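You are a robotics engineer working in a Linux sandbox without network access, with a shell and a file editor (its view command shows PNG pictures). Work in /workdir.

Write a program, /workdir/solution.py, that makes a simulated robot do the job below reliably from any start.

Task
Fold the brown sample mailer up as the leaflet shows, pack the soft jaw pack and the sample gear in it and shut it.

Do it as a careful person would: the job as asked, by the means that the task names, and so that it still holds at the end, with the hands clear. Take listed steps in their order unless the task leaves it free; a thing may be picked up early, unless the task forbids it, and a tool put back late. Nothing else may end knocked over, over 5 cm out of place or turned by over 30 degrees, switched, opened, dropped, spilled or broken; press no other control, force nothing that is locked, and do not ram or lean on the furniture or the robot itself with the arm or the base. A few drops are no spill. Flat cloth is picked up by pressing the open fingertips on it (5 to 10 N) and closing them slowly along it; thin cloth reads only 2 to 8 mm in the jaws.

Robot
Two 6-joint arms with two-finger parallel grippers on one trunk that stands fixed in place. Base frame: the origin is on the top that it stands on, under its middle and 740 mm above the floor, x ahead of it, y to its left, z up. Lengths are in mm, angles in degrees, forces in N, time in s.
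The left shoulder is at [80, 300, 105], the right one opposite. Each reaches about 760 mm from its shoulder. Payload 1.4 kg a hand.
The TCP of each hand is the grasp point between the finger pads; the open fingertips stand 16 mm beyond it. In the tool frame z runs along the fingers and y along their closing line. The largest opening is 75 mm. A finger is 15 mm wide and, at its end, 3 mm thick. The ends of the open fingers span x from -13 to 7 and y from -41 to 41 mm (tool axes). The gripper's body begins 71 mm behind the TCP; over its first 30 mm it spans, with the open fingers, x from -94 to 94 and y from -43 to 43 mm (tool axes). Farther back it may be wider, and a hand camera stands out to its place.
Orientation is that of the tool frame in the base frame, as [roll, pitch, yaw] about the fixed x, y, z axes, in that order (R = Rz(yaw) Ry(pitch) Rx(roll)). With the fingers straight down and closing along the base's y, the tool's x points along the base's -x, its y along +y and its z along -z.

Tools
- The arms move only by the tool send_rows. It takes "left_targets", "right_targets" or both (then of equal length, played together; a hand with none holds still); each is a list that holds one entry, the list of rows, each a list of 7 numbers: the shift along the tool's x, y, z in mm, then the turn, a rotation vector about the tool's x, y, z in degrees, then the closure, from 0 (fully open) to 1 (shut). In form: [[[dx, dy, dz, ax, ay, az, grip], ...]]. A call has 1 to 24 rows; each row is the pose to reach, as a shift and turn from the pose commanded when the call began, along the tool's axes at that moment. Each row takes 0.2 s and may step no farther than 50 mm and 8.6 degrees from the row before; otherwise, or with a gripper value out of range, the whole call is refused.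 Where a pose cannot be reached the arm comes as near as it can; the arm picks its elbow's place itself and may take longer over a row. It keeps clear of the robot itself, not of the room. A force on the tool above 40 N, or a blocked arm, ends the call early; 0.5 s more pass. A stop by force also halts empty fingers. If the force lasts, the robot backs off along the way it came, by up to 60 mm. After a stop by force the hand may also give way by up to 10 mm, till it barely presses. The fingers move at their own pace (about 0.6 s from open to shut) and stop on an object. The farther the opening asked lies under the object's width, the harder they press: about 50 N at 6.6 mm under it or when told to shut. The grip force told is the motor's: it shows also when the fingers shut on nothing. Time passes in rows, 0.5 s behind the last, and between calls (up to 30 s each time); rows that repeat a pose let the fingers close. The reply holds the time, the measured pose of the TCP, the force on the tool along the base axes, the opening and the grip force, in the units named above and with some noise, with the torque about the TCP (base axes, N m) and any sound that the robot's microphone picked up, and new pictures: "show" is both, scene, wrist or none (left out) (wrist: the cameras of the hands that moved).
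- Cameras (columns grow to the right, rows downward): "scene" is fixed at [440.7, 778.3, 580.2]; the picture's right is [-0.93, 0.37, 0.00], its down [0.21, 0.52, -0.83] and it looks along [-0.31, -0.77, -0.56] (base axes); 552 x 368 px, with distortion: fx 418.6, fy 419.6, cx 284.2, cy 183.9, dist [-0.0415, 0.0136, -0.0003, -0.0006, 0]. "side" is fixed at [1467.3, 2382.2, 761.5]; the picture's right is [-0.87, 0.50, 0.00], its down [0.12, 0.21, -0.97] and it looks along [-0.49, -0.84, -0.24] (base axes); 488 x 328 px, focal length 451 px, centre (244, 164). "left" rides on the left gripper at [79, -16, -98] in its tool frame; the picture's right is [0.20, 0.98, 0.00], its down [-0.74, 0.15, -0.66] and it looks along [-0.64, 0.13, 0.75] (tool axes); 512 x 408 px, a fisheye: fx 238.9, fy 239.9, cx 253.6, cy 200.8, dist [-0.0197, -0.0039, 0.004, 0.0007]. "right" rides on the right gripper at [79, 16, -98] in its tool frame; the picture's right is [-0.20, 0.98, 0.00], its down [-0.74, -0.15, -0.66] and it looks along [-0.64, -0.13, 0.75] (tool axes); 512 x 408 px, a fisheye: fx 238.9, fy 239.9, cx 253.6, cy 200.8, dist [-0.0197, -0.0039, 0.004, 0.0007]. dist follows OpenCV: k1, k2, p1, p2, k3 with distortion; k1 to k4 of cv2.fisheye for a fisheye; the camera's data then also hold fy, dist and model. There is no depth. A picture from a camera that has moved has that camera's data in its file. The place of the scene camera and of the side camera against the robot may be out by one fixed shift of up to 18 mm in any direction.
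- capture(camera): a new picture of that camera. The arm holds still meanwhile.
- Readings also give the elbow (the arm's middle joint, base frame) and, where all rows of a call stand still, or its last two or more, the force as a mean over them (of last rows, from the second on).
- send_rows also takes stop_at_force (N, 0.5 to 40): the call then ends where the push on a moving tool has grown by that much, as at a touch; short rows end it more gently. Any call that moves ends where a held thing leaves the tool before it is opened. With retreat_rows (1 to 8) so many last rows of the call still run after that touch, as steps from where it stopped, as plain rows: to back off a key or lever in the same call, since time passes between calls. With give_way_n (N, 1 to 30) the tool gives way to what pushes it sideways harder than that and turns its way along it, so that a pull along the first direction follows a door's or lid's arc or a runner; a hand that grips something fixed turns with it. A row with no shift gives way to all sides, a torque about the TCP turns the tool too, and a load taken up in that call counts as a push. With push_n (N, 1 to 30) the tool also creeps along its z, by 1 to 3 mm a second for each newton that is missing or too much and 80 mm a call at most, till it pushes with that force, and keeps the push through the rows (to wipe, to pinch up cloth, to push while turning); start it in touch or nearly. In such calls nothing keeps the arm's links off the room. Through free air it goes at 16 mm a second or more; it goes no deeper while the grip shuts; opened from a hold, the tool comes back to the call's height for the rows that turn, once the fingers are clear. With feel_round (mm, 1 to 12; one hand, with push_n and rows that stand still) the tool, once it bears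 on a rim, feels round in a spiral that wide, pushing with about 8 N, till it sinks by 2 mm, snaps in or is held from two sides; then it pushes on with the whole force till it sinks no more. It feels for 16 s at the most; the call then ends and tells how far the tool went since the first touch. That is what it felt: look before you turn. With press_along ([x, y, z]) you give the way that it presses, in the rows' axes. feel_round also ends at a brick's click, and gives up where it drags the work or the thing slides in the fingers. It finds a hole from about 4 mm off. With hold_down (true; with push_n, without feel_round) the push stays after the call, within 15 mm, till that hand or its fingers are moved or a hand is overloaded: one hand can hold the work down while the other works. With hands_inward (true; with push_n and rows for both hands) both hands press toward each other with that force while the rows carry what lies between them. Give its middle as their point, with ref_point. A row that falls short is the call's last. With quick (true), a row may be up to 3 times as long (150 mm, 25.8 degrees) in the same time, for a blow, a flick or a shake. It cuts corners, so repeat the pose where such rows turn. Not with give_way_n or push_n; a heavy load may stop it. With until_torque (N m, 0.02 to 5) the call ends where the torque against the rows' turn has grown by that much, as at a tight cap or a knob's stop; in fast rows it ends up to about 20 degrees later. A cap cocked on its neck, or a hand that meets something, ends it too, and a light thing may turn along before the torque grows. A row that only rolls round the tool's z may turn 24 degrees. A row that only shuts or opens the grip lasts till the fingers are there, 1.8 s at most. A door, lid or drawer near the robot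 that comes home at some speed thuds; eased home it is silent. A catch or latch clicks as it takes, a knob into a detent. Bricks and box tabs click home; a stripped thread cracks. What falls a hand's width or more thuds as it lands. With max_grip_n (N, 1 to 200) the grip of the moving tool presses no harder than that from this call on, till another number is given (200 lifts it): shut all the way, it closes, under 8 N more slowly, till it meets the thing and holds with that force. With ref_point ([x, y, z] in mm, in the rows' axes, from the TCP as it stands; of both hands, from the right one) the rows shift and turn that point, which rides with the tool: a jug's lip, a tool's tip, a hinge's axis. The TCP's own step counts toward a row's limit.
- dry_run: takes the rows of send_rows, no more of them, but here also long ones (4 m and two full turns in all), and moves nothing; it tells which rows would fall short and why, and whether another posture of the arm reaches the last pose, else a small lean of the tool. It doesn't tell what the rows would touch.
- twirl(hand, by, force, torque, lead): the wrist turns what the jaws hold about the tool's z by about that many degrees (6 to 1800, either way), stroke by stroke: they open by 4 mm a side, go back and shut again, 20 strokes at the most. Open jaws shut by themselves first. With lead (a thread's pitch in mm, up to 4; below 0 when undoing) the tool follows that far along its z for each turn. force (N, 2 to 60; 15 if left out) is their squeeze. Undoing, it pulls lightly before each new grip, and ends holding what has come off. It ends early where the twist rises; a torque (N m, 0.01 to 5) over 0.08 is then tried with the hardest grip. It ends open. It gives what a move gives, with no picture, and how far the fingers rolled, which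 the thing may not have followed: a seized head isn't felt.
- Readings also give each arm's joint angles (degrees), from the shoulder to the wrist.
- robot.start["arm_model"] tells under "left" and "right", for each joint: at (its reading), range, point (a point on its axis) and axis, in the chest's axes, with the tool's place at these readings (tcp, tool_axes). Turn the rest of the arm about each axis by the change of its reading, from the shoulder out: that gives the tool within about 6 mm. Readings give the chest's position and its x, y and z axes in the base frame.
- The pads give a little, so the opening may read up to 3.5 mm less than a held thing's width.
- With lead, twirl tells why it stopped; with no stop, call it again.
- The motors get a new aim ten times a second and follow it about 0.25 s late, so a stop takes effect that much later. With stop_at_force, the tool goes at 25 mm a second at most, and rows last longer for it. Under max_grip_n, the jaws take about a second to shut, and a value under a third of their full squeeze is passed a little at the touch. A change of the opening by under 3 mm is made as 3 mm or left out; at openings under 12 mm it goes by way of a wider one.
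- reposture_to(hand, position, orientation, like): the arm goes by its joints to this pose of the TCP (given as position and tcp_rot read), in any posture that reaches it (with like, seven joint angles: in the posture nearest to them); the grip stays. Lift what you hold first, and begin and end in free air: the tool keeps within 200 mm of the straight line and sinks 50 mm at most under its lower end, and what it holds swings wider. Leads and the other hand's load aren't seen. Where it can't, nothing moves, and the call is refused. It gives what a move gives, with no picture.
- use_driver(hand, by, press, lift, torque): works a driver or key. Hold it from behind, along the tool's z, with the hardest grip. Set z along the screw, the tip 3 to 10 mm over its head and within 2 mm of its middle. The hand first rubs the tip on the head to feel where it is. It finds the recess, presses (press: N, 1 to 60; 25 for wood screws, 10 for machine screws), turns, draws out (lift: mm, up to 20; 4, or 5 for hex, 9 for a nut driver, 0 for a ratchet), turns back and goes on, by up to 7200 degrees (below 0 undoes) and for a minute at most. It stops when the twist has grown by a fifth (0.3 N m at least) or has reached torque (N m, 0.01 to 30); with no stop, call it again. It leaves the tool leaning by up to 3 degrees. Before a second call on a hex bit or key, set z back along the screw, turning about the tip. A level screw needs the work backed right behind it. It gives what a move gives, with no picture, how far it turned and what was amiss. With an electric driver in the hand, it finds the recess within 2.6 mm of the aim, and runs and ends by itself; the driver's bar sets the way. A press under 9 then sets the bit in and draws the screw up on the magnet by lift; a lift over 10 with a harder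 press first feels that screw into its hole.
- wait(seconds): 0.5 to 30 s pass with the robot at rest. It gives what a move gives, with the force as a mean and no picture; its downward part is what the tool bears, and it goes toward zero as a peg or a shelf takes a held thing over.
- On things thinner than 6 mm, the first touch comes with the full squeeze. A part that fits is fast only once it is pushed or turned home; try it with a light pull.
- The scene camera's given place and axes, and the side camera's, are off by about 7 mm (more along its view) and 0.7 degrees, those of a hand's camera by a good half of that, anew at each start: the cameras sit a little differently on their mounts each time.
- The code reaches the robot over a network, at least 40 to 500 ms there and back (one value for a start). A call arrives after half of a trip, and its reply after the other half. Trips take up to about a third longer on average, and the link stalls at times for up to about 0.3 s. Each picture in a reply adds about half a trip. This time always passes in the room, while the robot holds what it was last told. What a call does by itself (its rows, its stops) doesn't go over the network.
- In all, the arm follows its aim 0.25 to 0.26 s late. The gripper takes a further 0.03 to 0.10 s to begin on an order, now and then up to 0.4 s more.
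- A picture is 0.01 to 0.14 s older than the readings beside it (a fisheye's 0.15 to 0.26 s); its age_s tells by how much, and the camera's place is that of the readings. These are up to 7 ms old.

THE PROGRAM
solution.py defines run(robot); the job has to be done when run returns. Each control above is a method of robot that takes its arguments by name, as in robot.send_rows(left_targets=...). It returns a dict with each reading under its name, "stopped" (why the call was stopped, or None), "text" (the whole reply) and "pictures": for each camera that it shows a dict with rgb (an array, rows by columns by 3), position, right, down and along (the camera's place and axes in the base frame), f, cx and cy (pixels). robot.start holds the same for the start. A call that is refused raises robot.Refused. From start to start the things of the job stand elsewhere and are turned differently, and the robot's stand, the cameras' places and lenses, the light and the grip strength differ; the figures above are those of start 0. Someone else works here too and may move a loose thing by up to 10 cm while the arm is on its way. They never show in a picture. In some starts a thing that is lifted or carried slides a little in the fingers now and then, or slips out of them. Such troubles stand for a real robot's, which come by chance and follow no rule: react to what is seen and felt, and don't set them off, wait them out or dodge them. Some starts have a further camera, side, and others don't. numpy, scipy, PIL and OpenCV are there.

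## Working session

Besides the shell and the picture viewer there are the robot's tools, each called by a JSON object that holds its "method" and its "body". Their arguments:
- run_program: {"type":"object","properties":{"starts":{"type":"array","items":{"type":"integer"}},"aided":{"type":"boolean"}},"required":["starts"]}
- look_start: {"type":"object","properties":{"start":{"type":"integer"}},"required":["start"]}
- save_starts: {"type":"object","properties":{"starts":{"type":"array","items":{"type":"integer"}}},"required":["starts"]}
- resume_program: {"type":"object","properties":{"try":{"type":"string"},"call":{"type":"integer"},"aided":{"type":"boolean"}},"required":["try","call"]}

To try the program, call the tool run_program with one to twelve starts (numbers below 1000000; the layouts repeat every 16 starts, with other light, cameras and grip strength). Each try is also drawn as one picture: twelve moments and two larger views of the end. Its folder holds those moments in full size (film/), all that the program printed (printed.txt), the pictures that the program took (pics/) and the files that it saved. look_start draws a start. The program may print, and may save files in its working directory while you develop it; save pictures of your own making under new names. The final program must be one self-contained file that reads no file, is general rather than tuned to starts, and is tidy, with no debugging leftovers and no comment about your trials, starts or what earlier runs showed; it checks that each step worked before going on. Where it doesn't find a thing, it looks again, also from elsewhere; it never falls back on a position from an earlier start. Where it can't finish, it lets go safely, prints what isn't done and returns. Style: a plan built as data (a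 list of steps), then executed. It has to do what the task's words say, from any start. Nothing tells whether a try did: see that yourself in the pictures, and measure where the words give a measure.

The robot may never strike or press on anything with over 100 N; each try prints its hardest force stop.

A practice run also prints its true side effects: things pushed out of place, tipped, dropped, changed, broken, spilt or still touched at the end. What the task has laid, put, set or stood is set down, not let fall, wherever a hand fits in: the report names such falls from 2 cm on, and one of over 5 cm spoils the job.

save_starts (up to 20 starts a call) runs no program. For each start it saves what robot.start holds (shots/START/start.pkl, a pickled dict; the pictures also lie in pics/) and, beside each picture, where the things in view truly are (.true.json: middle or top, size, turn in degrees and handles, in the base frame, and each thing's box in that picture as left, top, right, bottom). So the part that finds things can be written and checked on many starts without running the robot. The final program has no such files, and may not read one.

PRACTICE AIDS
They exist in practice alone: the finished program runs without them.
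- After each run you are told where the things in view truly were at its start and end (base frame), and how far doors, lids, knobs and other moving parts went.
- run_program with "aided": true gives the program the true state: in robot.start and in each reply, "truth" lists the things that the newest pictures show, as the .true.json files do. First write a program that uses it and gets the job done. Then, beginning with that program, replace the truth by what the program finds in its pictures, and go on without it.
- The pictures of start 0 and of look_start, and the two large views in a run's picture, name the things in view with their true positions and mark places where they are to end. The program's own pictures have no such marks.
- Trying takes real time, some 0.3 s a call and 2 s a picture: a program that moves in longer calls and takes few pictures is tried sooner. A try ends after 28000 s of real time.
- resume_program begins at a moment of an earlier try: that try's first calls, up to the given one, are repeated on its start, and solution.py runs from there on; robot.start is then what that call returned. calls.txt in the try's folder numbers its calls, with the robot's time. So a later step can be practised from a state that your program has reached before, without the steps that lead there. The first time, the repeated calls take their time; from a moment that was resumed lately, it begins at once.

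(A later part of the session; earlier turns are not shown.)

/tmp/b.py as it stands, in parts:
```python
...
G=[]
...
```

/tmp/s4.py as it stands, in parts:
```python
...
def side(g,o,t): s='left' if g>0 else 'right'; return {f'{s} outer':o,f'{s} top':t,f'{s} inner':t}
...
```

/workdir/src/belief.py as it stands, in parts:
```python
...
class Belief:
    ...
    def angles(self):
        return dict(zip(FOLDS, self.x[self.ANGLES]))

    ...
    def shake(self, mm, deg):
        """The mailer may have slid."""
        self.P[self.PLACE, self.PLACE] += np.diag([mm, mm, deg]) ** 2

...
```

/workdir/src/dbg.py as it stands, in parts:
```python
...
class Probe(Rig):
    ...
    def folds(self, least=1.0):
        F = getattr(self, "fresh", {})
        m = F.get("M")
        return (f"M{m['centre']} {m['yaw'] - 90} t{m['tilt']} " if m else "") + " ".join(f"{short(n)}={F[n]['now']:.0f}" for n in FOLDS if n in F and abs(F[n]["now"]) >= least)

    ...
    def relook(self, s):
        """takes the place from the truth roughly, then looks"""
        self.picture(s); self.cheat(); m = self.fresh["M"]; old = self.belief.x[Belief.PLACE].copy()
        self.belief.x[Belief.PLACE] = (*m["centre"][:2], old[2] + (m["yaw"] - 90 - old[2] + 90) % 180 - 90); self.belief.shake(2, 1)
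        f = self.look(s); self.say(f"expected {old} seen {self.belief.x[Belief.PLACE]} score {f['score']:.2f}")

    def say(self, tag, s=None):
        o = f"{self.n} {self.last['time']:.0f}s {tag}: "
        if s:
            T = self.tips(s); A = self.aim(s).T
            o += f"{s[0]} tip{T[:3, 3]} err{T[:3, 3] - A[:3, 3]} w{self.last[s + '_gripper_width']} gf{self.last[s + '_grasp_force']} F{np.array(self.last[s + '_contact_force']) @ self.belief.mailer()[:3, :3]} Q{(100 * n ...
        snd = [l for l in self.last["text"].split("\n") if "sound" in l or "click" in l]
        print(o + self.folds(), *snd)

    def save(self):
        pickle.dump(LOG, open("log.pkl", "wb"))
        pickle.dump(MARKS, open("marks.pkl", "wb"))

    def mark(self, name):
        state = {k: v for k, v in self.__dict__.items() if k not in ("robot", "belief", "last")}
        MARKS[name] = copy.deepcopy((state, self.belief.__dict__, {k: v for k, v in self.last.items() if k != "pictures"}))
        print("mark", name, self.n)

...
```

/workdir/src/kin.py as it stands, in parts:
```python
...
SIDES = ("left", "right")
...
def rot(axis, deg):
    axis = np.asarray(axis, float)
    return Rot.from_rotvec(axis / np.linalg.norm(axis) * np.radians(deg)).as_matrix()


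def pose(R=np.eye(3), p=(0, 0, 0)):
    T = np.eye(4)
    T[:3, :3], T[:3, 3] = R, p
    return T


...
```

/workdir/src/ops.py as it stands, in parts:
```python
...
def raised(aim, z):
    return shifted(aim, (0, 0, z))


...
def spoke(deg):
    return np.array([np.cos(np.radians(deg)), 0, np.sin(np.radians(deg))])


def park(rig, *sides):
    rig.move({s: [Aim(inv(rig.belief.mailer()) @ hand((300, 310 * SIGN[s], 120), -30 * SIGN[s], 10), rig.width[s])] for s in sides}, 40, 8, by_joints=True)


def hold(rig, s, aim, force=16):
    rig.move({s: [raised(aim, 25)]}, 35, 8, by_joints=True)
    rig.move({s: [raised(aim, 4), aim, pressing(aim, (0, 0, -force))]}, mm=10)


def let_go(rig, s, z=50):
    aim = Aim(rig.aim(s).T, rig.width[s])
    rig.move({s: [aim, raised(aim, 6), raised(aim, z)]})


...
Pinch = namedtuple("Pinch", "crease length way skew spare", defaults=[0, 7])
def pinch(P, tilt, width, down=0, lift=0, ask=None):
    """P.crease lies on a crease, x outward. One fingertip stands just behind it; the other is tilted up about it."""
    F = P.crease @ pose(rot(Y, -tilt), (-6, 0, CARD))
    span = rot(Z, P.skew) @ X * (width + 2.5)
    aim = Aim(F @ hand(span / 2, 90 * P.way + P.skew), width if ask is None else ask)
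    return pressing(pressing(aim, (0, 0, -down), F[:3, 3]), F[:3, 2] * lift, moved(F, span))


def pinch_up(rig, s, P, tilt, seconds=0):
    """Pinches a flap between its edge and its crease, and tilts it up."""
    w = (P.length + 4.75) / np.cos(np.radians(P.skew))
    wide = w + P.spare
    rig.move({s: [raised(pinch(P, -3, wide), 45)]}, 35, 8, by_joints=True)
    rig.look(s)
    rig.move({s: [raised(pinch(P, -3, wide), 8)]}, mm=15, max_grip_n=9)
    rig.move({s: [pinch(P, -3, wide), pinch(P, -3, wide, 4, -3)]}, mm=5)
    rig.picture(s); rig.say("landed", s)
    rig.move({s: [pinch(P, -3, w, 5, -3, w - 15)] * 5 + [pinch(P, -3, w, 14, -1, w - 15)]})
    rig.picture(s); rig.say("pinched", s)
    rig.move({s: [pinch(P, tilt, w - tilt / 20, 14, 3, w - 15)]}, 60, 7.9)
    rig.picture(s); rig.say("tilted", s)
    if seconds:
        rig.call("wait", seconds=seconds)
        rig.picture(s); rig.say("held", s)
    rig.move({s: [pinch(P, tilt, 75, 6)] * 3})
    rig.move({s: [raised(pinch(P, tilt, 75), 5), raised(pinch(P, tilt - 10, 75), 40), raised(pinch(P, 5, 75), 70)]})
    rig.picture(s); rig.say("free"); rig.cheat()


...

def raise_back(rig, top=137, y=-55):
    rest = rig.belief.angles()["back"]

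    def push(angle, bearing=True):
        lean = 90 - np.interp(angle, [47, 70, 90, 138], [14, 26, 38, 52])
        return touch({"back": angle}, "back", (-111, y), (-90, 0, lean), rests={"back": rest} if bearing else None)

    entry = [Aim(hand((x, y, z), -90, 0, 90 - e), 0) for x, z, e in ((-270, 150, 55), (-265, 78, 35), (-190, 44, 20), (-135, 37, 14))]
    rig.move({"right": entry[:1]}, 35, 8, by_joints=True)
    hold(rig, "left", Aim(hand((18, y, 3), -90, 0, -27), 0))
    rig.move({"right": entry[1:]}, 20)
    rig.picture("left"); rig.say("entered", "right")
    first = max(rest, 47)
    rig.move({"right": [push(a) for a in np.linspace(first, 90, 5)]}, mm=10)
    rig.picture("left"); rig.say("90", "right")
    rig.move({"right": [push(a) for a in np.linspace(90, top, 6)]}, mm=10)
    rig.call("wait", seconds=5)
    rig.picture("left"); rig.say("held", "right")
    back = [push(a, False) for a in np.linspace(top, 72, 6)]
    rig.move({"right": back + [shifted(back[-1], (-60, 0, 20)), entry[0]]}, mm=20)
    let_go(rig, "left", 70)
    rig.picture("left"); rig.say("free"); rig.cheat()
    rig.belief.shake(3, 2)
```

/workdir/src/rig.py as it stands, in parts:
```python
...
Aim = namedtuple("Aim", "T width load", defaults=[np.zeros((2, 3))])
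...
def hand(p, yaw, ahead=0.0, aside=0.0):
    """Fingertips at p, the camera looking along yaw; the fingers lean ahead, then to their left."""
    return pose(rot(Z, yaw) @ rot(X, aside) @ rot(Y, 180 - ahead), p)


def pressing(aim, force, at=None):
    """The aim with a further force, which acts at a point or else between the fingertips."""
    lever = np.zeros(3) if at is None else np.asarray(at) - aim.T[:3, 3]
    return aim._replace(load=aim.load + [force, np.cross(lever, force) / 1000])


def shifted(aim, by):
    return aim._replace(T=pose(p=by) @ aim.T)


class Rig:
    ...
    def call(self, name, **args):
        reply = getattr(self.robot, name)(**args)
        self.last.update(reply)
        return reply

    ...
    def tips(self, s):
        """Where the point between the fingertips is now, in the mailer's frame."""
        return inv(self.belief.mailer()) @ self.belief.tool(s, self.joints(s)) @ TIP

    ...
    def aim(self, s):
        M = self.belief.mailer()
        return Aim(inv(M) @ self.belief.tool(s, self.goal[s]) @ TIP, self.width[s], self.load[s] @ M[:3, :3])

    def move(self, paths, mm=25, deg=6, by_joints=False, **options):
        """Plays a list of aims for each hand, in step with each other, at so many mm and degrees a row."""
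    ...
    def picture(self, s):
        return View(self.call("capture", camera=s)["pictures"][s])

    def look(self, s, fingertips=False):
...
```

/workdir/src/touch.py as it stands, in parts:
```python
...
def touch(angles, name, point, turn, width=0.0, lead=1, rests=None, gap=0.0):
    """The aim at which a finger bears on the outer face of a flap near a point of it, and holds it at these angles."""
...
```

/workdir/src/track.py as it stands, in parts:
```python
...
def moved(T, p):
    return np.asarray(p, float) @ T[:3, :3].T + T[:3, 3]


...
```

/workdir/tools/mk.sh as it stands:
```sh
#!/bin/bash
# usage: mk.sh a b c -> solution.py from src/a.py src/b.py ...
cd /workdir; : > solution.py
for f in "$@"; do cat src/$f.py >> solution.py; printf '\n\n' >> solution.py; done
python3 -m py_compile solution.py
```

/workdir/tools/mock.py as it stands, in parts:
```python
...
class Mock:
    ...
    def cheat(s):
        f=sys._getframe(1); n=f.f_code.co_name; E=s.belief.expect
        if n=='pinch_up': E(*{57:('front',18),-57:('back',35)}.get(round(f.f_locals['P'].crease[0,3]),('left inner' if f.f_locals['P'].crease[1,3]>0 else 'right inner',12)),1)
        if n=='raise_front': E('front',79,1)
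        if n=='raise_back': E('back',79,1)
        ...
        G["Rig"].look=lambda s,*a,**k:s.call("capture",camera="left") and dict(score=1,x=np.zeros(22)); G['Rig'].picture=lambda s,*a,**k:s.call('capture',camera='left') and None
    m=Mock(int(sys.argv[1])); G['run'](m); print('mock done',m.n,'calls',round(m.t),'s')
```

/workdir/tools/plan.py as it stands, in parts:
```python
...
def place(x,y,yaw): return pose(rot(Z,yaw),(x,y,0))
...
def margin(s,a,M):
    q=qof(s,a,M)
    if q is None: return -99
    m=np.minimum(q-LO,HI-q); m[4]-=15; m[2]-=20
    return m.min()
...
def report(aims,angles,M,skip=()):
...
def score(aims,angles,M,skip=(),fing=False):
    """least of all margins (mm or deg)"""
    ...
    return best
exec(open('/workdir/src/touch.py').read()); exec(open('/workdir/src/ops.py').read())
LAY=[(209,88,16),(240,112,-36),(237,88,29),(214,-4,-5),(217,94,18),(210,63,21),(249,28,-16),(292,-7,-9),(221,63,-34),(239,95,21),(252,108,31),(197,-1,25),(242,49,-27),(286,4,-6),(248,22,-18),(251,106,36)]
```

{"method": "resume_program", "body": {"try": "021_start4", "call": 47, "aided": true}}

```text
start 4: the program ran to its end; ended at 171 s after 48 calls; force stops 0; side effects: none; picture: runs/022_start4/film.png
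truly, at the start (base frame, mm): brown sample mailer middle [217.0, 94.0, 2.0], turned 108.0 degrees; soft jaw pack middle [228.0, 372.0, 10.0], turned 27.0 degrees; brown sample mailer inside top [213.0, 93.0, 3.0], turned 108.0 degrees; sample gear middle [283.0, -300.0, 9.0], turned 20.0 degrees; thumb nut middle [315.0, -388.0, 7.0], turned 90.0 degrees; brown sample mailer right front ear middle [260.0, 235.0, 2.0], turned to -0.0 degrees (shut 90.0, open 0.0); thumb nut middle [250.0, -388.0, 7.0], turned 90.0 degrees; brown sample mailer front wall middle [299.0, 122.0, 2.0], turned to 0.0 degrees (shut 90.0, open 0.0); saddle clamp middle [255.0, -468.0, 8.0], turned 97.0 degrees; brown sample mailer right outer wall middle [176.0, 216.0, 2.0], turned to 0.0 degrees (shut 90.0, open 0.0); brown sample mailer right wall top middle [166.0, 248.0, 2.0], turned to -0.0 degrees (shut 90.0, open 0.0); ribbed hand grip middle [165.0, -379.0, 24.0], turned 90.0 degrees; brown sample mailer left inner wall middle [279.0, -92.0, 2.0], turned to 0.0 degrees (shut 90.0, open 0.0); brown sample mailer right inner wall middle [155.0, 280.0, 2.0], turned to 0.0 degrees (shut 90.0, open 0.0); knob holder middle [165.0, -378.0, 4.0], turned 90.0 degrees; brown sample mailer left wall top middle [269.0, -60.0, 2.0], turned to 0.0 degrees (shut 90.0, open 0.0)
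truly, at the end (base frame, mm): brown sample mailer middle [243.0, 121.0, 2.0], turned -172.0 degrees; soft jaw pack middle [228.0, 372.0, 10.0], turned 27.0 degrees; brown sample mailer inside top [244.0, 117.0, 3.0], turned -172.0 degrees; sample gear middle [283.0, -300.0, 9.0], turned 20.0 degrees; brown sample mailer left back ear middle [374.0, 54.0, 3.0], turned to 3.5 degrees (shut 90.0, open 0.0); brown sample mailer left lid wing middle [377.0, -34.0, 2.0], turned to 0.5 degrees (shut 90.0, open 0.0); brown sample mailer back wall middle [256.0, 35.0, 2.0], turned to 0.0 degrees (shut 90.0, open 0.0); brown sample mailer left outer wall middle [371.0, 140.0, 2.0], turned to 0.2 degrees (shut 90.0, open 0.0); brown sample mailer left wall top middle [404.0, 145.0, 2.0], turned to -0.7 degrees (shut 90.0, open 0.0); brown sample mailer lid middle [268.0, -50.0, 2.0], turned to 0.0 degrees (shut 90.0, open 0.0); thumb nut middle [315.0, -388.0, 7.0], turned 90.0 degrees; thumb nut middle [250.0, -388.0, 7.0], turned 90.0 degrees; brown sample mailer left inner wall middle [437.0, 150.0, 1.0], turned to -0.0 degrees (shut 90.0, open 0.0); brown sample mailer left front ear middle [353.0, 201.0, 30.0], turned to -0.1 degrees (shut 90.0, open 0.0); ribbed hand grip middle [165.0, -379.0, 24.0], turned 90.0 degrees; brown sample mailer front wall middle [234.0, 183.0, 31.0], turned to 77.8 degrees (shut 90.0, open 0.0)
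truly, parts that move: brown sample mailer right front ear turns from 90 (shut) to 0 (open) degrees: -0 at the start, -0.1 to -0 on the way, -0.1 at the end; brown sample mailer front wall turns from 90 (shut) to 0 (open) degrees: 0 at the start, 0 to 134.1 on the way, 77.8 at the end; brown sample mailer right outer wall turns from 90 (shut) to 0 (open) degrees: 0 at the start, 0 to 0.5 on the way, 0.1 at the end; brown sample mailer right wall top turns from 90 (shut) to 0 (open) degrees: -0 at the start, -0 to -0 on the way, -0 at the end; brown sample mailer left inner wall turns from 90 (shut) to 0 (open) degrees: 0 at the start, 0 to 0 on the way, -0 at the end; brown sample mailer right inner wall turns from 90 (shut) to 0 (open) degrees: 0 at the start, 0 to 0 on the way, -0 at the end; brown sample mailer left wall top turns from 90 (shut) to 0 (open) degrees: 0 at the start, -0.7 to 0 on the way, -0.7 at the end; brown sample mailer left outer wall turns from 90 (shut) to 0 (open) degrees: 0 at the start, 0 to 0.3 on the way, 0.2 at the end
52 99s landed: l tip[-85.3 -95.8   1.5] err[ 0.4 -0.5  0.4] w69.3 gf0.0 F[ 0.7 -0.1  8.7] Q[-6 23 -1] M[255.0, 109.0, 2.0] -269.0 t0 front=78
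54 102s pinched: l tip[-87.7 -97.3   1.4] err[-3.9 -2.5  0.1] w54.3 gf9.5 F[ 0.5  1.7 15.1] Q[ 13 -36   1] M[254.0, 111.0, 2.0] -268.0 t0 front=78 rbe=3
56 106s tilted: l tip[-68.9 -99.3  23.7] err[ 0.6 -4.8 -4.8] w51.8 gf0.0 F[-3.7 -0.2  9.5] Q[-2  6  4] M[254.0, 112.0, 2.0] -267.0 t0 front=78
58 112s held: l tip[-68.8 -99.3  23.6] err[ 0.7 -4.8 -4.9] w51.6 gf0.0 F[-2.3  0.5 11. ] Q[-2 -1  0] M[254.0, 112.0, 2.0] -267.0 t0 front=78
61 117s free: M[251.0, 114.0, 2.0] -266.0 t0 front=78
63 117s expected [260.1 109.2  90.8] seen [255.2 111.8  93.8] score 0.58: M[251.0, 114.0, 2.0] -266.0 t0 front=78
68 125s landed: l tip[-86.  -96.9   1.5] err[0.5 0.1 0.4] w74.5 gf0.0 F[0.5 1.2 8.6] Q[-6 31 -2] M[251.0, 114.0, 2.0] -266.0 t0 front=78
70 128s pinched: l tip[-86.8 -98.8   0.6] err[-3.  -2.8 -0.7] w60.0 gf5.8 F[-0.3  0.1 16.1] Q[ 21 -47   4] M[250.0, 114.0, 2.0] -266.0 t0 front=78 rbe=2
72 132s tilted: l tip[-69.8 -98.9  23.3] err[-0.2 -3.4 -5.2] w51.6 gf0.0 F[-4.3 -0.8  9.9] Q[2 7 3] M[250.0, 114.0, 2.0] -265.0 t0 front=78 rbe=3
74 137s held: l tip[-69.7 -98.9  23.1] err[-0.1 -3.4 -5.4] w51.6 gf0.1 F[-2.8 -0.7 10.7] Q[-1  1 -1] M[250.0, 114.0, 2.0] -265.0 t0 front=78 rbe=3
77 143s free: M[248.0, 117.0, 2.0] -265.0 t0 front=78 rbe=4
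79 143s expected [255.8 111.4  93.8] seen [252.1 114.8  95.4] score 0.59: M[248.0, 117.0, 2.0] -265.0 t0 front=78 rbe=4
84 151s landed: l tip[-83.9 -96.7   1.4] err[0.8 0.3 0.1] w67.3 gf0.0 F[1.4 0.5 8.7] Q[-4 29  1] M[248.0, 117.0, 2.0] -265.0 t0 front=78 rbe=4
86 154s pinched: l tip[-88.1 -98.6   1. ] err[-4.3 -1.8 -0.3] w51.6 gf8.8 F[-1.5 -0.6 15.5] Q[ 16 -39   0] M[246.0, 118.0, 2.0] -264.0 t0 front=78 rbe=6
88 157s tilted: l tip[ -66.9 -102.2   22.1] err[ 2.7 -5.7 -6.4] w49.2 gf0.1 F[-2.7 -0.9  9.9] Q[0 4 4] M[246.0, 120.0, 2.0] -262.0 t0 front=78 rbe=4
90 163s held: l tip[ -66.8 -102.1   21.9] err[ 2.8 -5.7 -6.6] w49.2 gf0.1 F[-2.4 -0.5 10.4] Q[ 1  2 -2] M[246.0, 120.0, 2.0] -262.0 t0 front=78 rbe=4
93 168s free: M[243.0, 121.0, 2.0] -262.0 t0 front=78 rbe=4
95 168s expected [252.8 115.   95.4] seen [247.8 117.6  98.5] score 0.63: M[243.0, 121.0, 2.0] -262.0 t0 front=78 rbe=4
```

```bash
cd /workdir
python3 - <<'E'
s=open('src/ops.py').read()
a=s.index('def raise_back(')
s=s[:a]+'''def raise_back(rig, top=137, y=-55):
    def push(angle, bearing=True):
        lean = 90 - np.interp(angle, [47, 70, 90, 138], [14, 26, 38, 52])
        return touch({"back": angle}, "back", (-111, y), (-90, 0, lean), rests={"back": 0} if bearing else None)

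    def rod(x, z, slope):
        return Aim(hand((x, y, z), -90, 0, 90 - slope), 0)

    rig.move({"right": [rod(-300, 50, 45)]}, 35, 8, by_joints=True)
    rig.look("right")
    hold(rig, "left", Aim(hand((18, y, 3), -90, 0, -27), 0))
    rig.move({"right": [rod(-296, 8, 36), rod(-288, 3, 36), rod(-268, 3, 36)]}, 12)
    rig.picture("right"); rig.say("under", "right")
    rig.move({"right": [rod(-258, 35, 25), rod(-238, 70, 14)]}, 12)
    rig.picture("right"); rig.say("up", "right")
    rig.move({"right": [rod(-190, 70, 11), rod(-150, 58, 11), rod(-115, 46, 12)]}, 15)
    rig.picture("right"); rig.say("entered", "right")
    rig.move({"right": [push(a) for a in np.linspace(47, 90, 5)]}, mm=10)
    rig.picture("right"); rig.say("90", "right")
    rig.move({"right": [push(a) for a in np.linspace(90, top, 6)]}, mm=10)
    rig.call("wait", seconds=5)
    rig.picture("right"); rig.say("held", "right")
    back = [push(a, False) for a in np.linspace(top, 72, 6)]
    rig.move({"right": back + [shifted(back[-1], (-60, 0, 20)), rod(-220, 120, 60)]}, mm=20)
    let_go(rig, "left", 70)
    rig.picture("right"); rig.say("free"); rig.cheat()
    rig.belief.shake(3, 2)
'''
open('src/ops.py','w').write(s)
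s=open('tools/mock.py').read()
s=s.replace("-57:('back',35)","-228:('tuck',18)")
open('tools/mock.py','w').write(s)
E
cat > src/e10.py <<'E'
def run(robot):
    r = Probe.resume(robot, "021", "p1")
    try:
        park(r, "left")
        pinch_up(r, "right", Pinch(pose(rot(Z, 180), (-228, 35, 0)), 56, 1), 44)
        r.relook("right")
        if r.belief.angles()["tuck"] < 10: return
        r.mark("pinched")
        raise_back(r); r.relook("right")
        r.mark("back")
    finally:
        r.save()
E
python3 - <<'E'
s=open('/workdir/tools/mock.py').read()
s=s.replace("    m=Mock(int(sys.argv[1])); G['run'](m)","""    m=Mock(int(sys.argv[1]))
    if 'Probe' in G:
        old=G['Probe'].resume
        def resume(robot,*a):
            r=old(robot,*a); m.T=dict(r.sent); m.g={h:1-r.width[h]/75 for h in SIDES}; m.n=r.n; return r
        G['Probe'].resume=resume
    G['run'](m)""")
open('/workdir/tools/mock.py','w').write(s)
E
tools/mk.sh kin cam model track belief rig touch dbg ops e10; python3 tools/mock.py 4
```

```text
Traceback (most recent call last):
  File "/workdir/tools/mock.py", line 59, in <module>
    G['run'](m); print('mock done',m.n,'calls',round(m.t),'s')
    ~~~~~~~~^^^
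  File "<string>", line 896, in run
  File "<string>", line 811, in pinch_up
  File "<string>", line 545, in move
  File "<string>", line 516, in solve
sol.Trouble: the right hand cannot reach [-244.   35.   24.] [ 53.7  36.9  90.9  91.9 113.9  61.1]
```

```bash
cd /workdir && cat > /tmp/s6.py <<'E'
exec(open('/workdir/tools/plan.py').read())
def rod(x,z,e,y=-55): return Aim(hand((x,y,z),-90,0,90-e),0)
for pl in ((260,110,90),(250,70,90),(250,40,90),(250,130,90),(250,80,80),(250,80,100),(250,100,105),(250,100,75)):
  M=place(*pl); o=[]
  for s in SIDES:
    o.append(max((round(min(score({s:pinch(Pinch(pose(rot(Z,180),(-228,y,0)),56,way),t,60)},{'tuck':max(t,0)},M) for t in (-3,47))),s,y,way) for y in (-45,0,45) for way in (1,-1)))
  print(pl,o,[round(margin('right',rod(*p),M)) for p in ((-288,3,36),(-258,35,25),(-238,70,14),(-190,70,11),(-150,58,11),(-115,46,12),(-97,39,14),(-18,40,52))], round(margin('left',Aim(hand((18,-55,3),-90,0,-27),0),M)))
E
python3 /tmp/s6.py
```

```text
(260, 110, 90) [(14, 'left', 45, -1), (-55, 'right', 45, 1)] [19, 8, -3, -4, 2, 7, 11, 46] 36
(250, 70, 90) [(-49, 'left', 45, -1), (-49, 'right', 45, 1)] [21, 10, -1, -6, -3, 2, 6, 45] 36
(250, 40, 90) [(-149, 'left', 45, 1), (5, 'right', 45, 1)] [23, 12, 3, -5, -6, -2, 2, 43] 38
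(250, 130, 90) [(14, 'left', 45, -1), (-55, 'right', 45, -1)] [19, 8, -3, -1, 5, 11, 14, 48] 33
(250, 80, 80) [(11, 'left', 45, -1), (-52, 'right', 45, 1)] [14, 8, -3, -2, -4, -2, 0, 40] 42
(250, 80, 100) [(-149, 'left', 45, 1), (3, 'right', 45, 1)] [22, 11, 1, -5, -6, -3, 1, 41] 28
(250, 100, 105) [(-53, 'left', 45, -1), (-47, 'right', 45, 1)] [21, 11, 0, -5, -6, -3, 0, 40] 24
(250, 100, 75) [(13, 'left', 45, 1), (-55, 'right', 45, 1)] [2, 0, -5, -13, -12, -7, -4, 39] 42
```

```bash
cd /workdir && sed -i 's/rod(-238, 70, 14)/rod(-238, 70, 16)/; s/rod(-190, 70, 11), rod(-150, 58, 11), rod(-115, 46, 12)/rod(-190, 70, 14), rod(-150, 58, 13), rod(-115, 46, 13)/' src/ops.py && cat > src/e10.py <<'E'
def run(robot):
    r = Probe.resume(robot, "021", "p1")
    try:
        r.move({"left": [raised(r.aim("left"), 25)]})
        pinch_up(r, "left", Pinch(pose(rot(Z, 180), (-228, -45, 0)), 56, 1), 44)
        r.relook("left")
        if r.belief.angles()["tuck"] < 10: return
        r.mark("pinched")
        r.move({"left": [Aim(hand((18, -55, 100), -90, 0, -10), 0)]})
        raise_back(r); r.relook("right")
        r.mark("back")
    finally:
        r.save()
E
cat > /tmp/s6.py <<'E'
exec(open('/workdir/tools/plan.py').read())
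M=place(260,110,90)
for y in (-45,45):
  for way in (1,-1): print(y,way,[report({'left':pinch(Pinch(pose(rot(Z,180),(-228,y,0)),56,way),t,60)},{'tuck':max(t,0),'front':78},M) for t in (-3,47)])
E
python3 /tmp/s6.py
```

```text
-45 1 ['l: unreachable', 'l q[ 46  30 103   9  59  57] m42 fl46 po194 ob229 sg80 F0.0:lid B43.1:plate/lid']
-45 -1 ['l q[  66   59   41   83   91 -114] m4 fl75 po121 ob136 sg80 F0.0:lid B61.4:upper/front', 'l q[  56   19  121   -2   66 -114] m4 fl46 po165 ob189 sg80 F0.0:lid B43.1:plate/lid']
45 1 ['l q[66 59 40 83 91 66] m5 fl75 po122 ob91 sg80 F0.0:lid B61.3:upper/front', 'l q[ 56  19 120  -2  66  65] m35 fl46 po106 ob163 sg80 F0.0:lid B43.1:plate/lid']
45 -1 ['l q[  76   49   60   74   91 -104] m14 fl77 po81 ob71 sg80 F0.0:lid B74.6:upper/front', 'l q[  70   12  132   -9   75 -104] m14 fl46 po77 ob144 sg80 F0.0:lid B43.1:plate/lid']
```

```bash
cd /workdir && sed -i 's/(-228, -45, 0)), 56, 1)/(-228, 45, 0)), 56, -1)/' src/e10.py && tools/mk.sh kin cam model track belief rig touch dbg ops e10; python3 tools/mock.py 4
```

```text
Traceback (most recent call last):
  File "/workdir/tools/mock.py", line 59, in <module>
    G['run'](m); print('mock done',m.n,'calls',round(m.t),'s')
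    ~~~~~~~~^^^
  File "<string>", line 896, in run
  File "<string>", line 804, in pinch_up
  File "<string>", line 545, in move
  File "<string>", line 516, in solve
sol.Trouble: the left hand cannot reach [-257.   45.   46.] [  75.6   50.7   45.4   88.2   89.5 -104.8]
```

```bash
cd /workdir && sed -i 's/rig.move({s: \[raised(pinch(P, -3, wide), 45)\]}/rig.move({s: [raised(pinch(P, 12, wide), 35)]}/; s/raised(pinch(P, tilt - 10, 75), 40), raised(pinch(P, 5, 75), 70)/raised(pinch(P, tilt - 10, 75), 40), raised(pinch(P, 22, 75), 65)/' src/ops.py && tools/mk.sh kin cam model track belief rig touch dbg ops e10; python3 tools/mock.py 4
```

```text
mock done 85 calls 46 scall 70 ['raise_back'] rig.move({"right": [rod(-296, 8, 36), rod(-288, 3, 36), rod(: {'right floor': (6, 'plate')}
call 74 ['raise_back'] rig.move({"right": [rod(-190, 70, 14), rod(-150, 58, 13), ro: {'right floor': (10, 'plate')}
```

{"method": "resume_program", "body": {"try": "021_start4", "call": 47, "aided": true}}

```text
start 4: the program crashed; ended at 114 s after 11 calls; force stops 0; side effects: none; picture: runs/023_start4/film.png
truly, at the start (base frame, mm): brown sample mailer middle [217.0, 94.0, 2.0], turned 108.0 degrees; soft jaw pack middle [228.0, 372.0, 10.0], turned 27.0 degrees; brown sample mailer inside top [213.0, 93.0, 3.0], turned 108.0 degrees; sample gear middle [283.0, -300.0, 9.0], turned 20.0 degrees; thumb nut middle [315.0, -388.0, 7.0], turned 90.0 degrees; brown sample mailer right front ear middle [260.0, 235.0, 2.0], turned to -0.0 degrees (shut 90.0, open 0.0); thumb nut middle [250.0, -388.0, 7.0], turned 90.0 degrees; brown sample mailer front wall middle [299.0, 122.0, 2.0], turned to 0.0 degrees (shut 90.0, open 0.0); saddle clamp middle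 [255.0, -468.0, 8.0], turned 97.0 degrees; brown sample mailer right outer wall middle [176.0, 216.0, 2.0], turned to 0.0 degrees (shut 90.0, open 0.0); brown sample mailer right wall top middle [166.0, 248.0, 2.0], turned to -0.0 degrees (shut 90.0, open 0.0); ribbed hand grip middle [165.0, -379.0, 24.0], turned 90.0 degrees; brown sample mailer left inner wall middle [279.0, -92.0, 2.0], turned to 0.0 degrees (shut 90.0, open 0.0); brown sample mailer right inner wall middle [155.0, 280.0, 2.0], turned to 0.0 degrees (shut 90.0, open 0.0); knob holder middle [165.0, -378.0, 4.0], turned 90.0 degrees; brown sample mailer left wall top middle [269.0, -60.0, 2.0], turned to 0.0 degrees (shut 90.0, open 0.0)
truly, at the end (base frame, mm): brown sample mailer middle [255.0, 114.0, 2.0], turned -179.0 degrees; soft jaw pack middle [228.0, 372.0, 10.0], turned 27.0 degrees; brown sample mailer inside top [255.0, 110.0, 3.0], turned -179.0 degrees; sample gear middle [283.0, -300.0, 9.0], turned 20.0 degrees; brown sample mailer tuck flap middle [258.0, -140.0, 2.0], turned to 0.1 degrees (shut 90.0, open 0.0); brown sample mailer lid middle [257.0, -58.0, 2.0], turned to -0.0 degrees (shut 90.0, open 0.0); brown sample mailer right lid wing middle [148.0, -60.0, 2.0], turned to 0.5 degrees (shut 90.0, open 0.0); thumb nut middle [315.0, -388.0, 7.0], turned 90.0 degrees; thumb nut middle [250.0, -388.0, 7.0], turned 90.0 degrees; brown sample mailer back wall middle [256.0, 27.0, 2.0], turned to -0.0 degrees (shut 90.0, open 0.0); brown sample mailer left lid wing middle [367.0, -57.0, 2.0], turned to 0.2 degrees (shut 90.0, open 0.0); brown sample mailer right back ear middle [136.0, 27.0, 2.0], turned to 0.5 degrees (shut 90.0, open 0.0); ribbed hand grip middle [165.0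, -379.0, 24.0], turned 90.0 degrees; knob holder middle [165.0, -378.0, 4.0], turned 90.0 degrees; saddle clamp middle [255.0, -468.0, 8.0], turned 97.0 degrees; brown sample mailer left back ear middle [376.0, 30.0, 2.0], turned to 0.3 degrees (shut 90.0, open 0.0)
truly, parts that move: brown sample mailer right front ear turns from 90 (shut) to 0 (open) degrees: -0 at the start, -0.1 to -0 on the way, -0.1 at the end; brown sample mailer front wall turns from 90 (shut) to 0 (open) degrees: 0 at the start, 0 to 78.5 on the way, 78.5 at the end; brown sample mailer right outer wall turns from 90 (shut) to 0 (open) degrees: 0 at the start, 0 to 0.1 on the way, 0.1 at the end; brown sample mailer right wall top turns from 90 (shut) to 0 (open) degrees: -0 at the start, -0 to -0 on the way, -0 at the end; brown sample mailer left inner wall turns from 90 (shut) to 0 (open) degrees: 0 at the start, 0 to 0 on the way, 0 at the end; brown sample mailer right inner wall turns from 90 (shut) to 0 (open) degrees: 0 at the start, 0 to 0 on the way, -0 at the end; brown sample mailer left wall top turns from 90 (shut) to 0 (open) degrees: 0 at the start, 0 to 0 on the way, 0 at the end; brown sample mailer back wall turns from 90 (shut) to 0 (open) degrees: 0 at the start, 0 to 0 on the way, -0 at the end
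54 106s landed: l tip[-256.8   47.3    3.5] err[0.2 2.3 2.3] w67.3 gf0.1 F[-1.2  0.3  8.8] Q[ 8 29 -4] M[255.0, 109.0, 2.0] -269.0 t0 
56 110s pinched: l tip[-258.1   46.2    2.2] err[-4.5  1.2  0.9] w48.8 gf7.1 F[-1.2  0.  15.3] Q[ -2 -44   1] M[255.0, 110.0, 2.0] -269.0 t0 
Traceback (most recent call last):
  File "solution.py", line 896, in run
    pinch_up(r, "left", Pinch(pose(rot(Z, 180), (-228, 45, 0)), 56, -1), 44)
    ~~~~~~~~^^^^^^^^^^^^^^^^^^^^^^^^^^^^^^^^^^^^^^^^^^^^^^^^^^^^^^^^^^^^^^^^
  File "solution.py", line 811, in pinch_up
    rig.move({s: [pinch(P, tilt, w - tilt / 20, 14, 3, w - 15)]}, 60, 7.9)
    ~~~~~~~~^^^^^^^^^^^^^^^^^^^^^^^^^^^^^^^^^^^^^^^^^^^^^^^^^^^^^^^^^^^^^^
  File "solution.py", line 551, in move
    return self.send(rows, **options)
           ~~~~~~~~~^^^^^^^^^^^^^^^^^
  File "solution.py", line 578, in send
    raise Trouble(reply["stopped"] or [line for line in reply["text"].split("\n") if "out of reach" in line][0])
<run_path>.Trouble: stopped in row 6 (left hand): the arm was blocked (hand on something outside); the commanded pose is now the measured one
```

```bash
cd /workdir && cat > src/e11.py <<'E'
def run(robot):
    r = Probe.resume(robot, "021", "p1")
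    try:
        park(r, "left"); s = "right"
        P = Pinch(pose(rot(Z, 180), (-228, -35, 0)), 55, 1)
        w = P.length + 4.75; wide = w + 6
        for grip, first, then, off in ((9, 5, 14, 0), (9, 12, 14, 0), (9, 17, 17, 0), (6, 12, 14, 0), (6, 17, 17, 0), (9, 12, 14, 4)):
            Q = P._replace(crease=P.crease @ pose(p=(off, 0, 0))); v = w - off
            r.move({s: [raised(pinch(Q, 0, wide), 35)]}, 35, 8, by_joints=True)
            r.belief.shake(2, 1); r.look(s)
            r.move({s: [raised(pinch(Q, -3, v + 5), 8)]}, mm=15, max_grip_n=grip)
            r.move({s: [pinch(Q, -3, v + 5), pinch(Q, -3, v + 5, first, -3)]}, mm=5)
            r.move({s: [pinch(Q, -3, v, first, -3, v - 15)] * 5 + [pinch(Q, -3, v, then, -1, v - 15)]})
            T = r.tips(s); W = r.last[s + "_gripper_width"]
            o = f"{grip, first, then, off}: near {T[0, 3] + W / 2:.1f} far {T[0, 3] - W / 2:.1f} z{moved(T, [(0, W / 2, 0), (0, -W / 2, 0)])[:, 2]} gf {r.last[s + '_grasp_force']} N {r.last[s + '_contact_force'][2]}"
            r.move({s: [pinch(Q, 10, v, then, 1, v - 15)]}, 60, 5)
            r.picture(s); print(o, "->", r.last[s + "_gripper_width"], r.last[s + '_grasp_force'], r.folds())
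            r.move({s: [pinch(Q, 5, 75, 6)] * 3 + [raised(pinch(Q, 5, 75), 20)]})
            r.picture(s); r.cheat()
        r.move({s: [raised(pinch(P, 0, 75), 35)]}); r.belief.shake(2, 1); r.look(s)
        H = Aim(hand((-130, 10, 3), -90, 0, -25), 0)
        for n, lean in ((4, 8), (7, 8), (7, 20), (4, 20)):
            def B(a, n=0, down=0, out=0):
                p = np.array([-228, 10, 0]) + (55 + out) * spoke(180 - a)
                return pressing(Aim(hand(p, -90, 0, lean) @ pose(p=(0, 15, 0)), 30), -n * spoke(180 - a) - down * Z, p)
            r.move({s: [raised(B(0, out=8), 30)]})
            hold(r, "left", pressing(H, (-n / 2, 0, 0))._replace(load=np.zeros((2, 3))), 18)
            r.move({s: [B(0, out=8), B(0, 0, 3, 8), B(0, 0, 3), B(0, n, 3)]}, mm=4)
            r.say(f"butt {n, lean}", s)
            r.move({s: [B(0, n), B(6, n), B(14, n)]}, mm=4)
            r.picture(s); r.say("  up", s)
            r.move({s: [B(14), B(10, out=12), raised(B(10, out=12), 25)]})
            let_go(r, "left", 20); r.picture(s); r.cheat(); r.belief.shake(3, 1); r.look(s)
    finally:
        r.save()
E
cat > /tmp/s6.py <<'E'
exec(open('/workdir/tools/plan.py').read())
a=Aim(hand((-283,10,0),-90,0,8)@pose(p=(0,15,0)),30); print(moved(a.T,[(0,15,0),(0,-15,0)]))
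E
python3 /tmp/s6.py; tools/mk.sh kin cam model track belief rig touch dbg ops e11; python3 tools/mock.py 4
```

```text
[[-253.3   10.     4.2]
 [-283.    10.     0. ]]
mock done 144 calls 98 s
```

```bash
cd /workdir && sed -i 's/pose(p=(0, 15, 0)), 30)/pose(p=(0, 25, 0)), 50)/' src/e11.py && tools/mk.sh kin cam model track belief rig touch dbg ops e11; python3 tools/mock.py 4
```

```text
mock done 144 calls 97 s
```

{"method": "resume_program", "body": {"try": "021_start4", "call": 47, "aided": true}}

```text
start 4: the program ran to its end; ended at 247 s after 97 calls; force stops 0; side effects: none; picture: runs/024_start4/film.png
truly, at the start (base frame, mm): brown sample mailer middle [217.0, 94.0, 2.0], turned 108.0 degrees; soft jaw pack middle [228.0, 372.0, 10.0], turned 27.0 degrees; brown sample mailer inside top [213.0, 93.0, 3.0], turned 108.0 degrees; sample gear middle [283.0, -300.0, 9.0], turned 20.0 degrees; thumb nut middle [315.0, -388.0, 7.0], turned 90.0 degrees; brown sample mailer right front ear middle [260.0, 235.0, 2.0], turned to -0.0 degrees (shut 90.0, open 0.0); thumb nut middle [250.0, -388.0, 7.0], turned 90.0 degrees; brown sample mailer front wall middle [299.0, 122.0, 2.0], turned to 0.0 degrees (shut 90.0, open 0.0); saddle clamp middle [255.0, -468.0, 8.0], turned 97.0 degrees; brown sample mailer right outer wall middle [176.0, 216.0, 2.0], turned to 0.0 degrees (shut 90.0, open 0.0); brown sample mailer right wall top middle [166.0, 248.0, 2.0], turned to -0.0 degrees (shut 90.0, open 0.0); ribbed hand grip middle [165.0, -379.0, 24.0], turned 90.0 degrees; brown sample mailer left inner wall middle [279.0, -92.0, 2.0], turned to 0.0 degrees (shut 90.0, open 0.0); brown sample mailer right inner wall middle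 [155.0, 280.0, 2.0], turned to 0.0 degrees (shut 90.0, open 0.0); knob holder middle [165.0, -378.0, 4.0], turned 90.0 degrees; brown sample mailer left wall top middle [269.0, -60.0, 2.0], turned to 0.0 degrees (shut 90.0, open 0.0)
truly, at the end (base frame, mm): brown sample mailer middle [256.0, 96.0, 2.0], turned -179.0 degrees; soft jaw pack middle [228.0, 372.0, 10.0], turned 27.0 degrees; brown sample mailer inside top [256.0, 92.0, 3.0], turned -179.0 degrees; sample gear middle [283.0, -300.0, 9.0], turned 20.0 degrees; brown sample mailer back wall middle [258.0, 9.0, 2.0], turned to -0.1 degrees (shut 90.0, open 0.0); brown sample mailer lid middle [259.0, -77.0, 2.0], turned to 0.0 degrees (shut 90.0, open 0.0); brown sample mailer tuck flap middle [261.0, -158.0, 2.0], turned to 0.7 degrees (shut 90.0, open 0.0); brown sample mailer right lid wing middle [150.0, -79.0, 2.0], turned to 0.4 degrees (shut 90.0, open 0.0); brown sample mailer right back ear middle [138.0, 8.0, 2.0], turned to 0.5 degrees (shut 90.0, open 0.0); brown sample mailer left lid wing middle [369.0, -75.0, 2.0], turned to 0.6 degrees (shut 90.0, open 0.0); brown sample mailer left back ear middle [377.0, 13.0, 2.0], turned to 0.3 degrees (shut 90.0, open 0.0); brown sample mailer right outer wall middle [127.0, 93.0, 2.0], turned to 0.1 degrees (shut 90.0, open 0.0); brown sample mailer front wall middle [255.0, 159.0, 31.0], turned to 77.8 degrees (shut 90.0, open 0.0); brown sample mailer left outer wall middle [385.0, 98.0, 2.0], turned to 0.0 degrees (shut 90.0, open 0.0); brown sample mailer right wall top middle [93.0, 93.0, 2.0], turned to 0.0 degrees (shut 90.0, open 0.0); brown sample mailer left wall top middle [419.0, 99.0, 2.0], turned to 0.0 degrees (shut 90.0, open 0.0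)
truly, parts that move: brown sample mailer right front ear turns from 90 (shut) to 0 (open) degrees: -0 at the start, -0.1 to -0 on the way, -0.1 at the end; brown sample mailer front wall turns from 90 (shut) to 0 (open) degrees: 0 at the start, 0 to 78.5 on the way, 77.8 at the end; brown sample mailer right outer wall turns from 90 (shut) to 0 (open) degrees: 0 at the start, 0 to 0.1 on the way, 0.1 at the end; brown sample mailer right wall top turns from 90 (shut) to 0 (open) degrees: -0 at the start, -0 to -0 on the way, 0 at the end; brown sample mailer left inner wall turns from 90 (shut) to 0 (open) degrees: 0 at the start, 0 to 0 on the way, 0 at the end; brown sample mailer right inner wall turns from 90 (shut) to 0 (open) degrees: 0 at the start, 0 to 0 on the way, -0 at the end; brown sample mailer left wall top turns from 90 (shut) to 0 (open) degrees: 0 at the start, 0 to 0 on the way, 0 at the end; brown sample mailer back wall turns from 90 (shut) to 0 (open) degrees: 0 at the start, -0.1 to 0 on the way, -0.1 at the end
(9, 5, 14, 0): near -231.3 far -284.2 z[ 1.5 -0.6] gf 6.0 N 16.4 -> 45.8 0.1 M[256.0, 109.0, 2.0] -269.0 t0 front=78
(9, 12, 14, 0): near -228.8 far -284.6 z[ 1.4 -0.6] gf 9.1 N 15.9 -> 55.4 6.9 M[256.0, 107.0, 2.0] -269.0 t0 front=78 tuck=14
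(9, 17, 17, 0): near -228.2 far -286.1 z[ 1.  -0.9] gf 9.3 N 18.1 -> 57.4 6.5 M[256.0, 104.0, 2.0] -269.0 t0 front=78 tuck=14
(6, 12, 14, 0): near -228.1 far -285.2 z[ 1.1 -0.9] gf 8.6 N 16.3 -> 56.5 6.5 M[256.0, 102.0, 2.0] -269.0 t0 front=78 tuck=14
(6, 17, 17, 0): near -227.7 far -287.1 z[ 0.5 -1.4] gf 3.6 N 19.0 -> 56.2 4.9 M[256.0, 100.0, 2.0] -269.0 t0 front=78 tuck=14
(9, 12, 14, 4): near -231.7 far -285.4 z[ 1. -1.] gf 11.2 N 15.8 -> 53.2 8.7 M[256.0, 98.0, 2.0] -269.0 t0 front=78 tuck=13
108 188s butt (4, 8): r tip[-255.    10.7    3.4] err[ 3.2  0.7 -0.1] w51.3 gf1.9 F[-2.8 -0.7  4. ] Q[-10  19  -5] M[256.0, 98.0, 2.0] -269.0 t0 front=78
110 190s   up: r tip[-243.3    7.5   20.5] err[13.3 -2.5  3.7] w51.0 gf0.0 F[-1.   1.2 -1. ] Q[1 2 4] M[256.0, 98.0, 2.0] -269.0 t0 front=78
118 205s butt (7, 8): r tip[-253.7   11.9    3.6] err[4.5 1.9 0.1] w51.4 gf3.2 F[-7.   0.2  5.6] Q[-1 26 -1] M[256.0, 98.0, 2.0] -269.0 t0 front=78
120 207s   up: r tip[-253.4   11.9   14.2] err[ 3.2  1.9 -2.6] w51.4 gf2.5 F[-4.9 -0.5 -1.8] Q[-1 11  1] M[256.0, 98.0, 2.0] -269.0 t0 front=78 lid=2 tuck=5
128 222s butt (7, 20): r tip[-255.9    9.4    9.3] err[ 3.6 -0.6  0.7] w51.4 gf3.4 F[-7.4  1.   4. ] Q[ 3 23 -1] M[256.0, 97.0, 2.0] -269.0 t0 front=78
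130 224s   up: r tip[-240.1   10.9   24.9] err[17.8  0.9  3.1] w51.0 gf0.0 F[-0.5 -0.5 -0.9] Q[1 8 4] M[256.0, 97.0, 2.0] -269.0 t0 front=78
138 239s butt (4, 20): r tip[-256.8    9.5    9. ] err[ 2.7 -0.5  0.5] w51.3 gf1.1 F[-4.8  1.2  4.1] Q[-4 18  2] M[256.0, 96.0, 2.0] -269.0 t0 front=78
140 241s   up: r tip[-247.9    9.7   24.6] err[10.  -0.3  2.8] w51.0 gf0.1 F[-1.  -1.6 -0.6] Q[0 5 1] M[256.0, 96.0, 2.0] -269.0 t0 front=78
```

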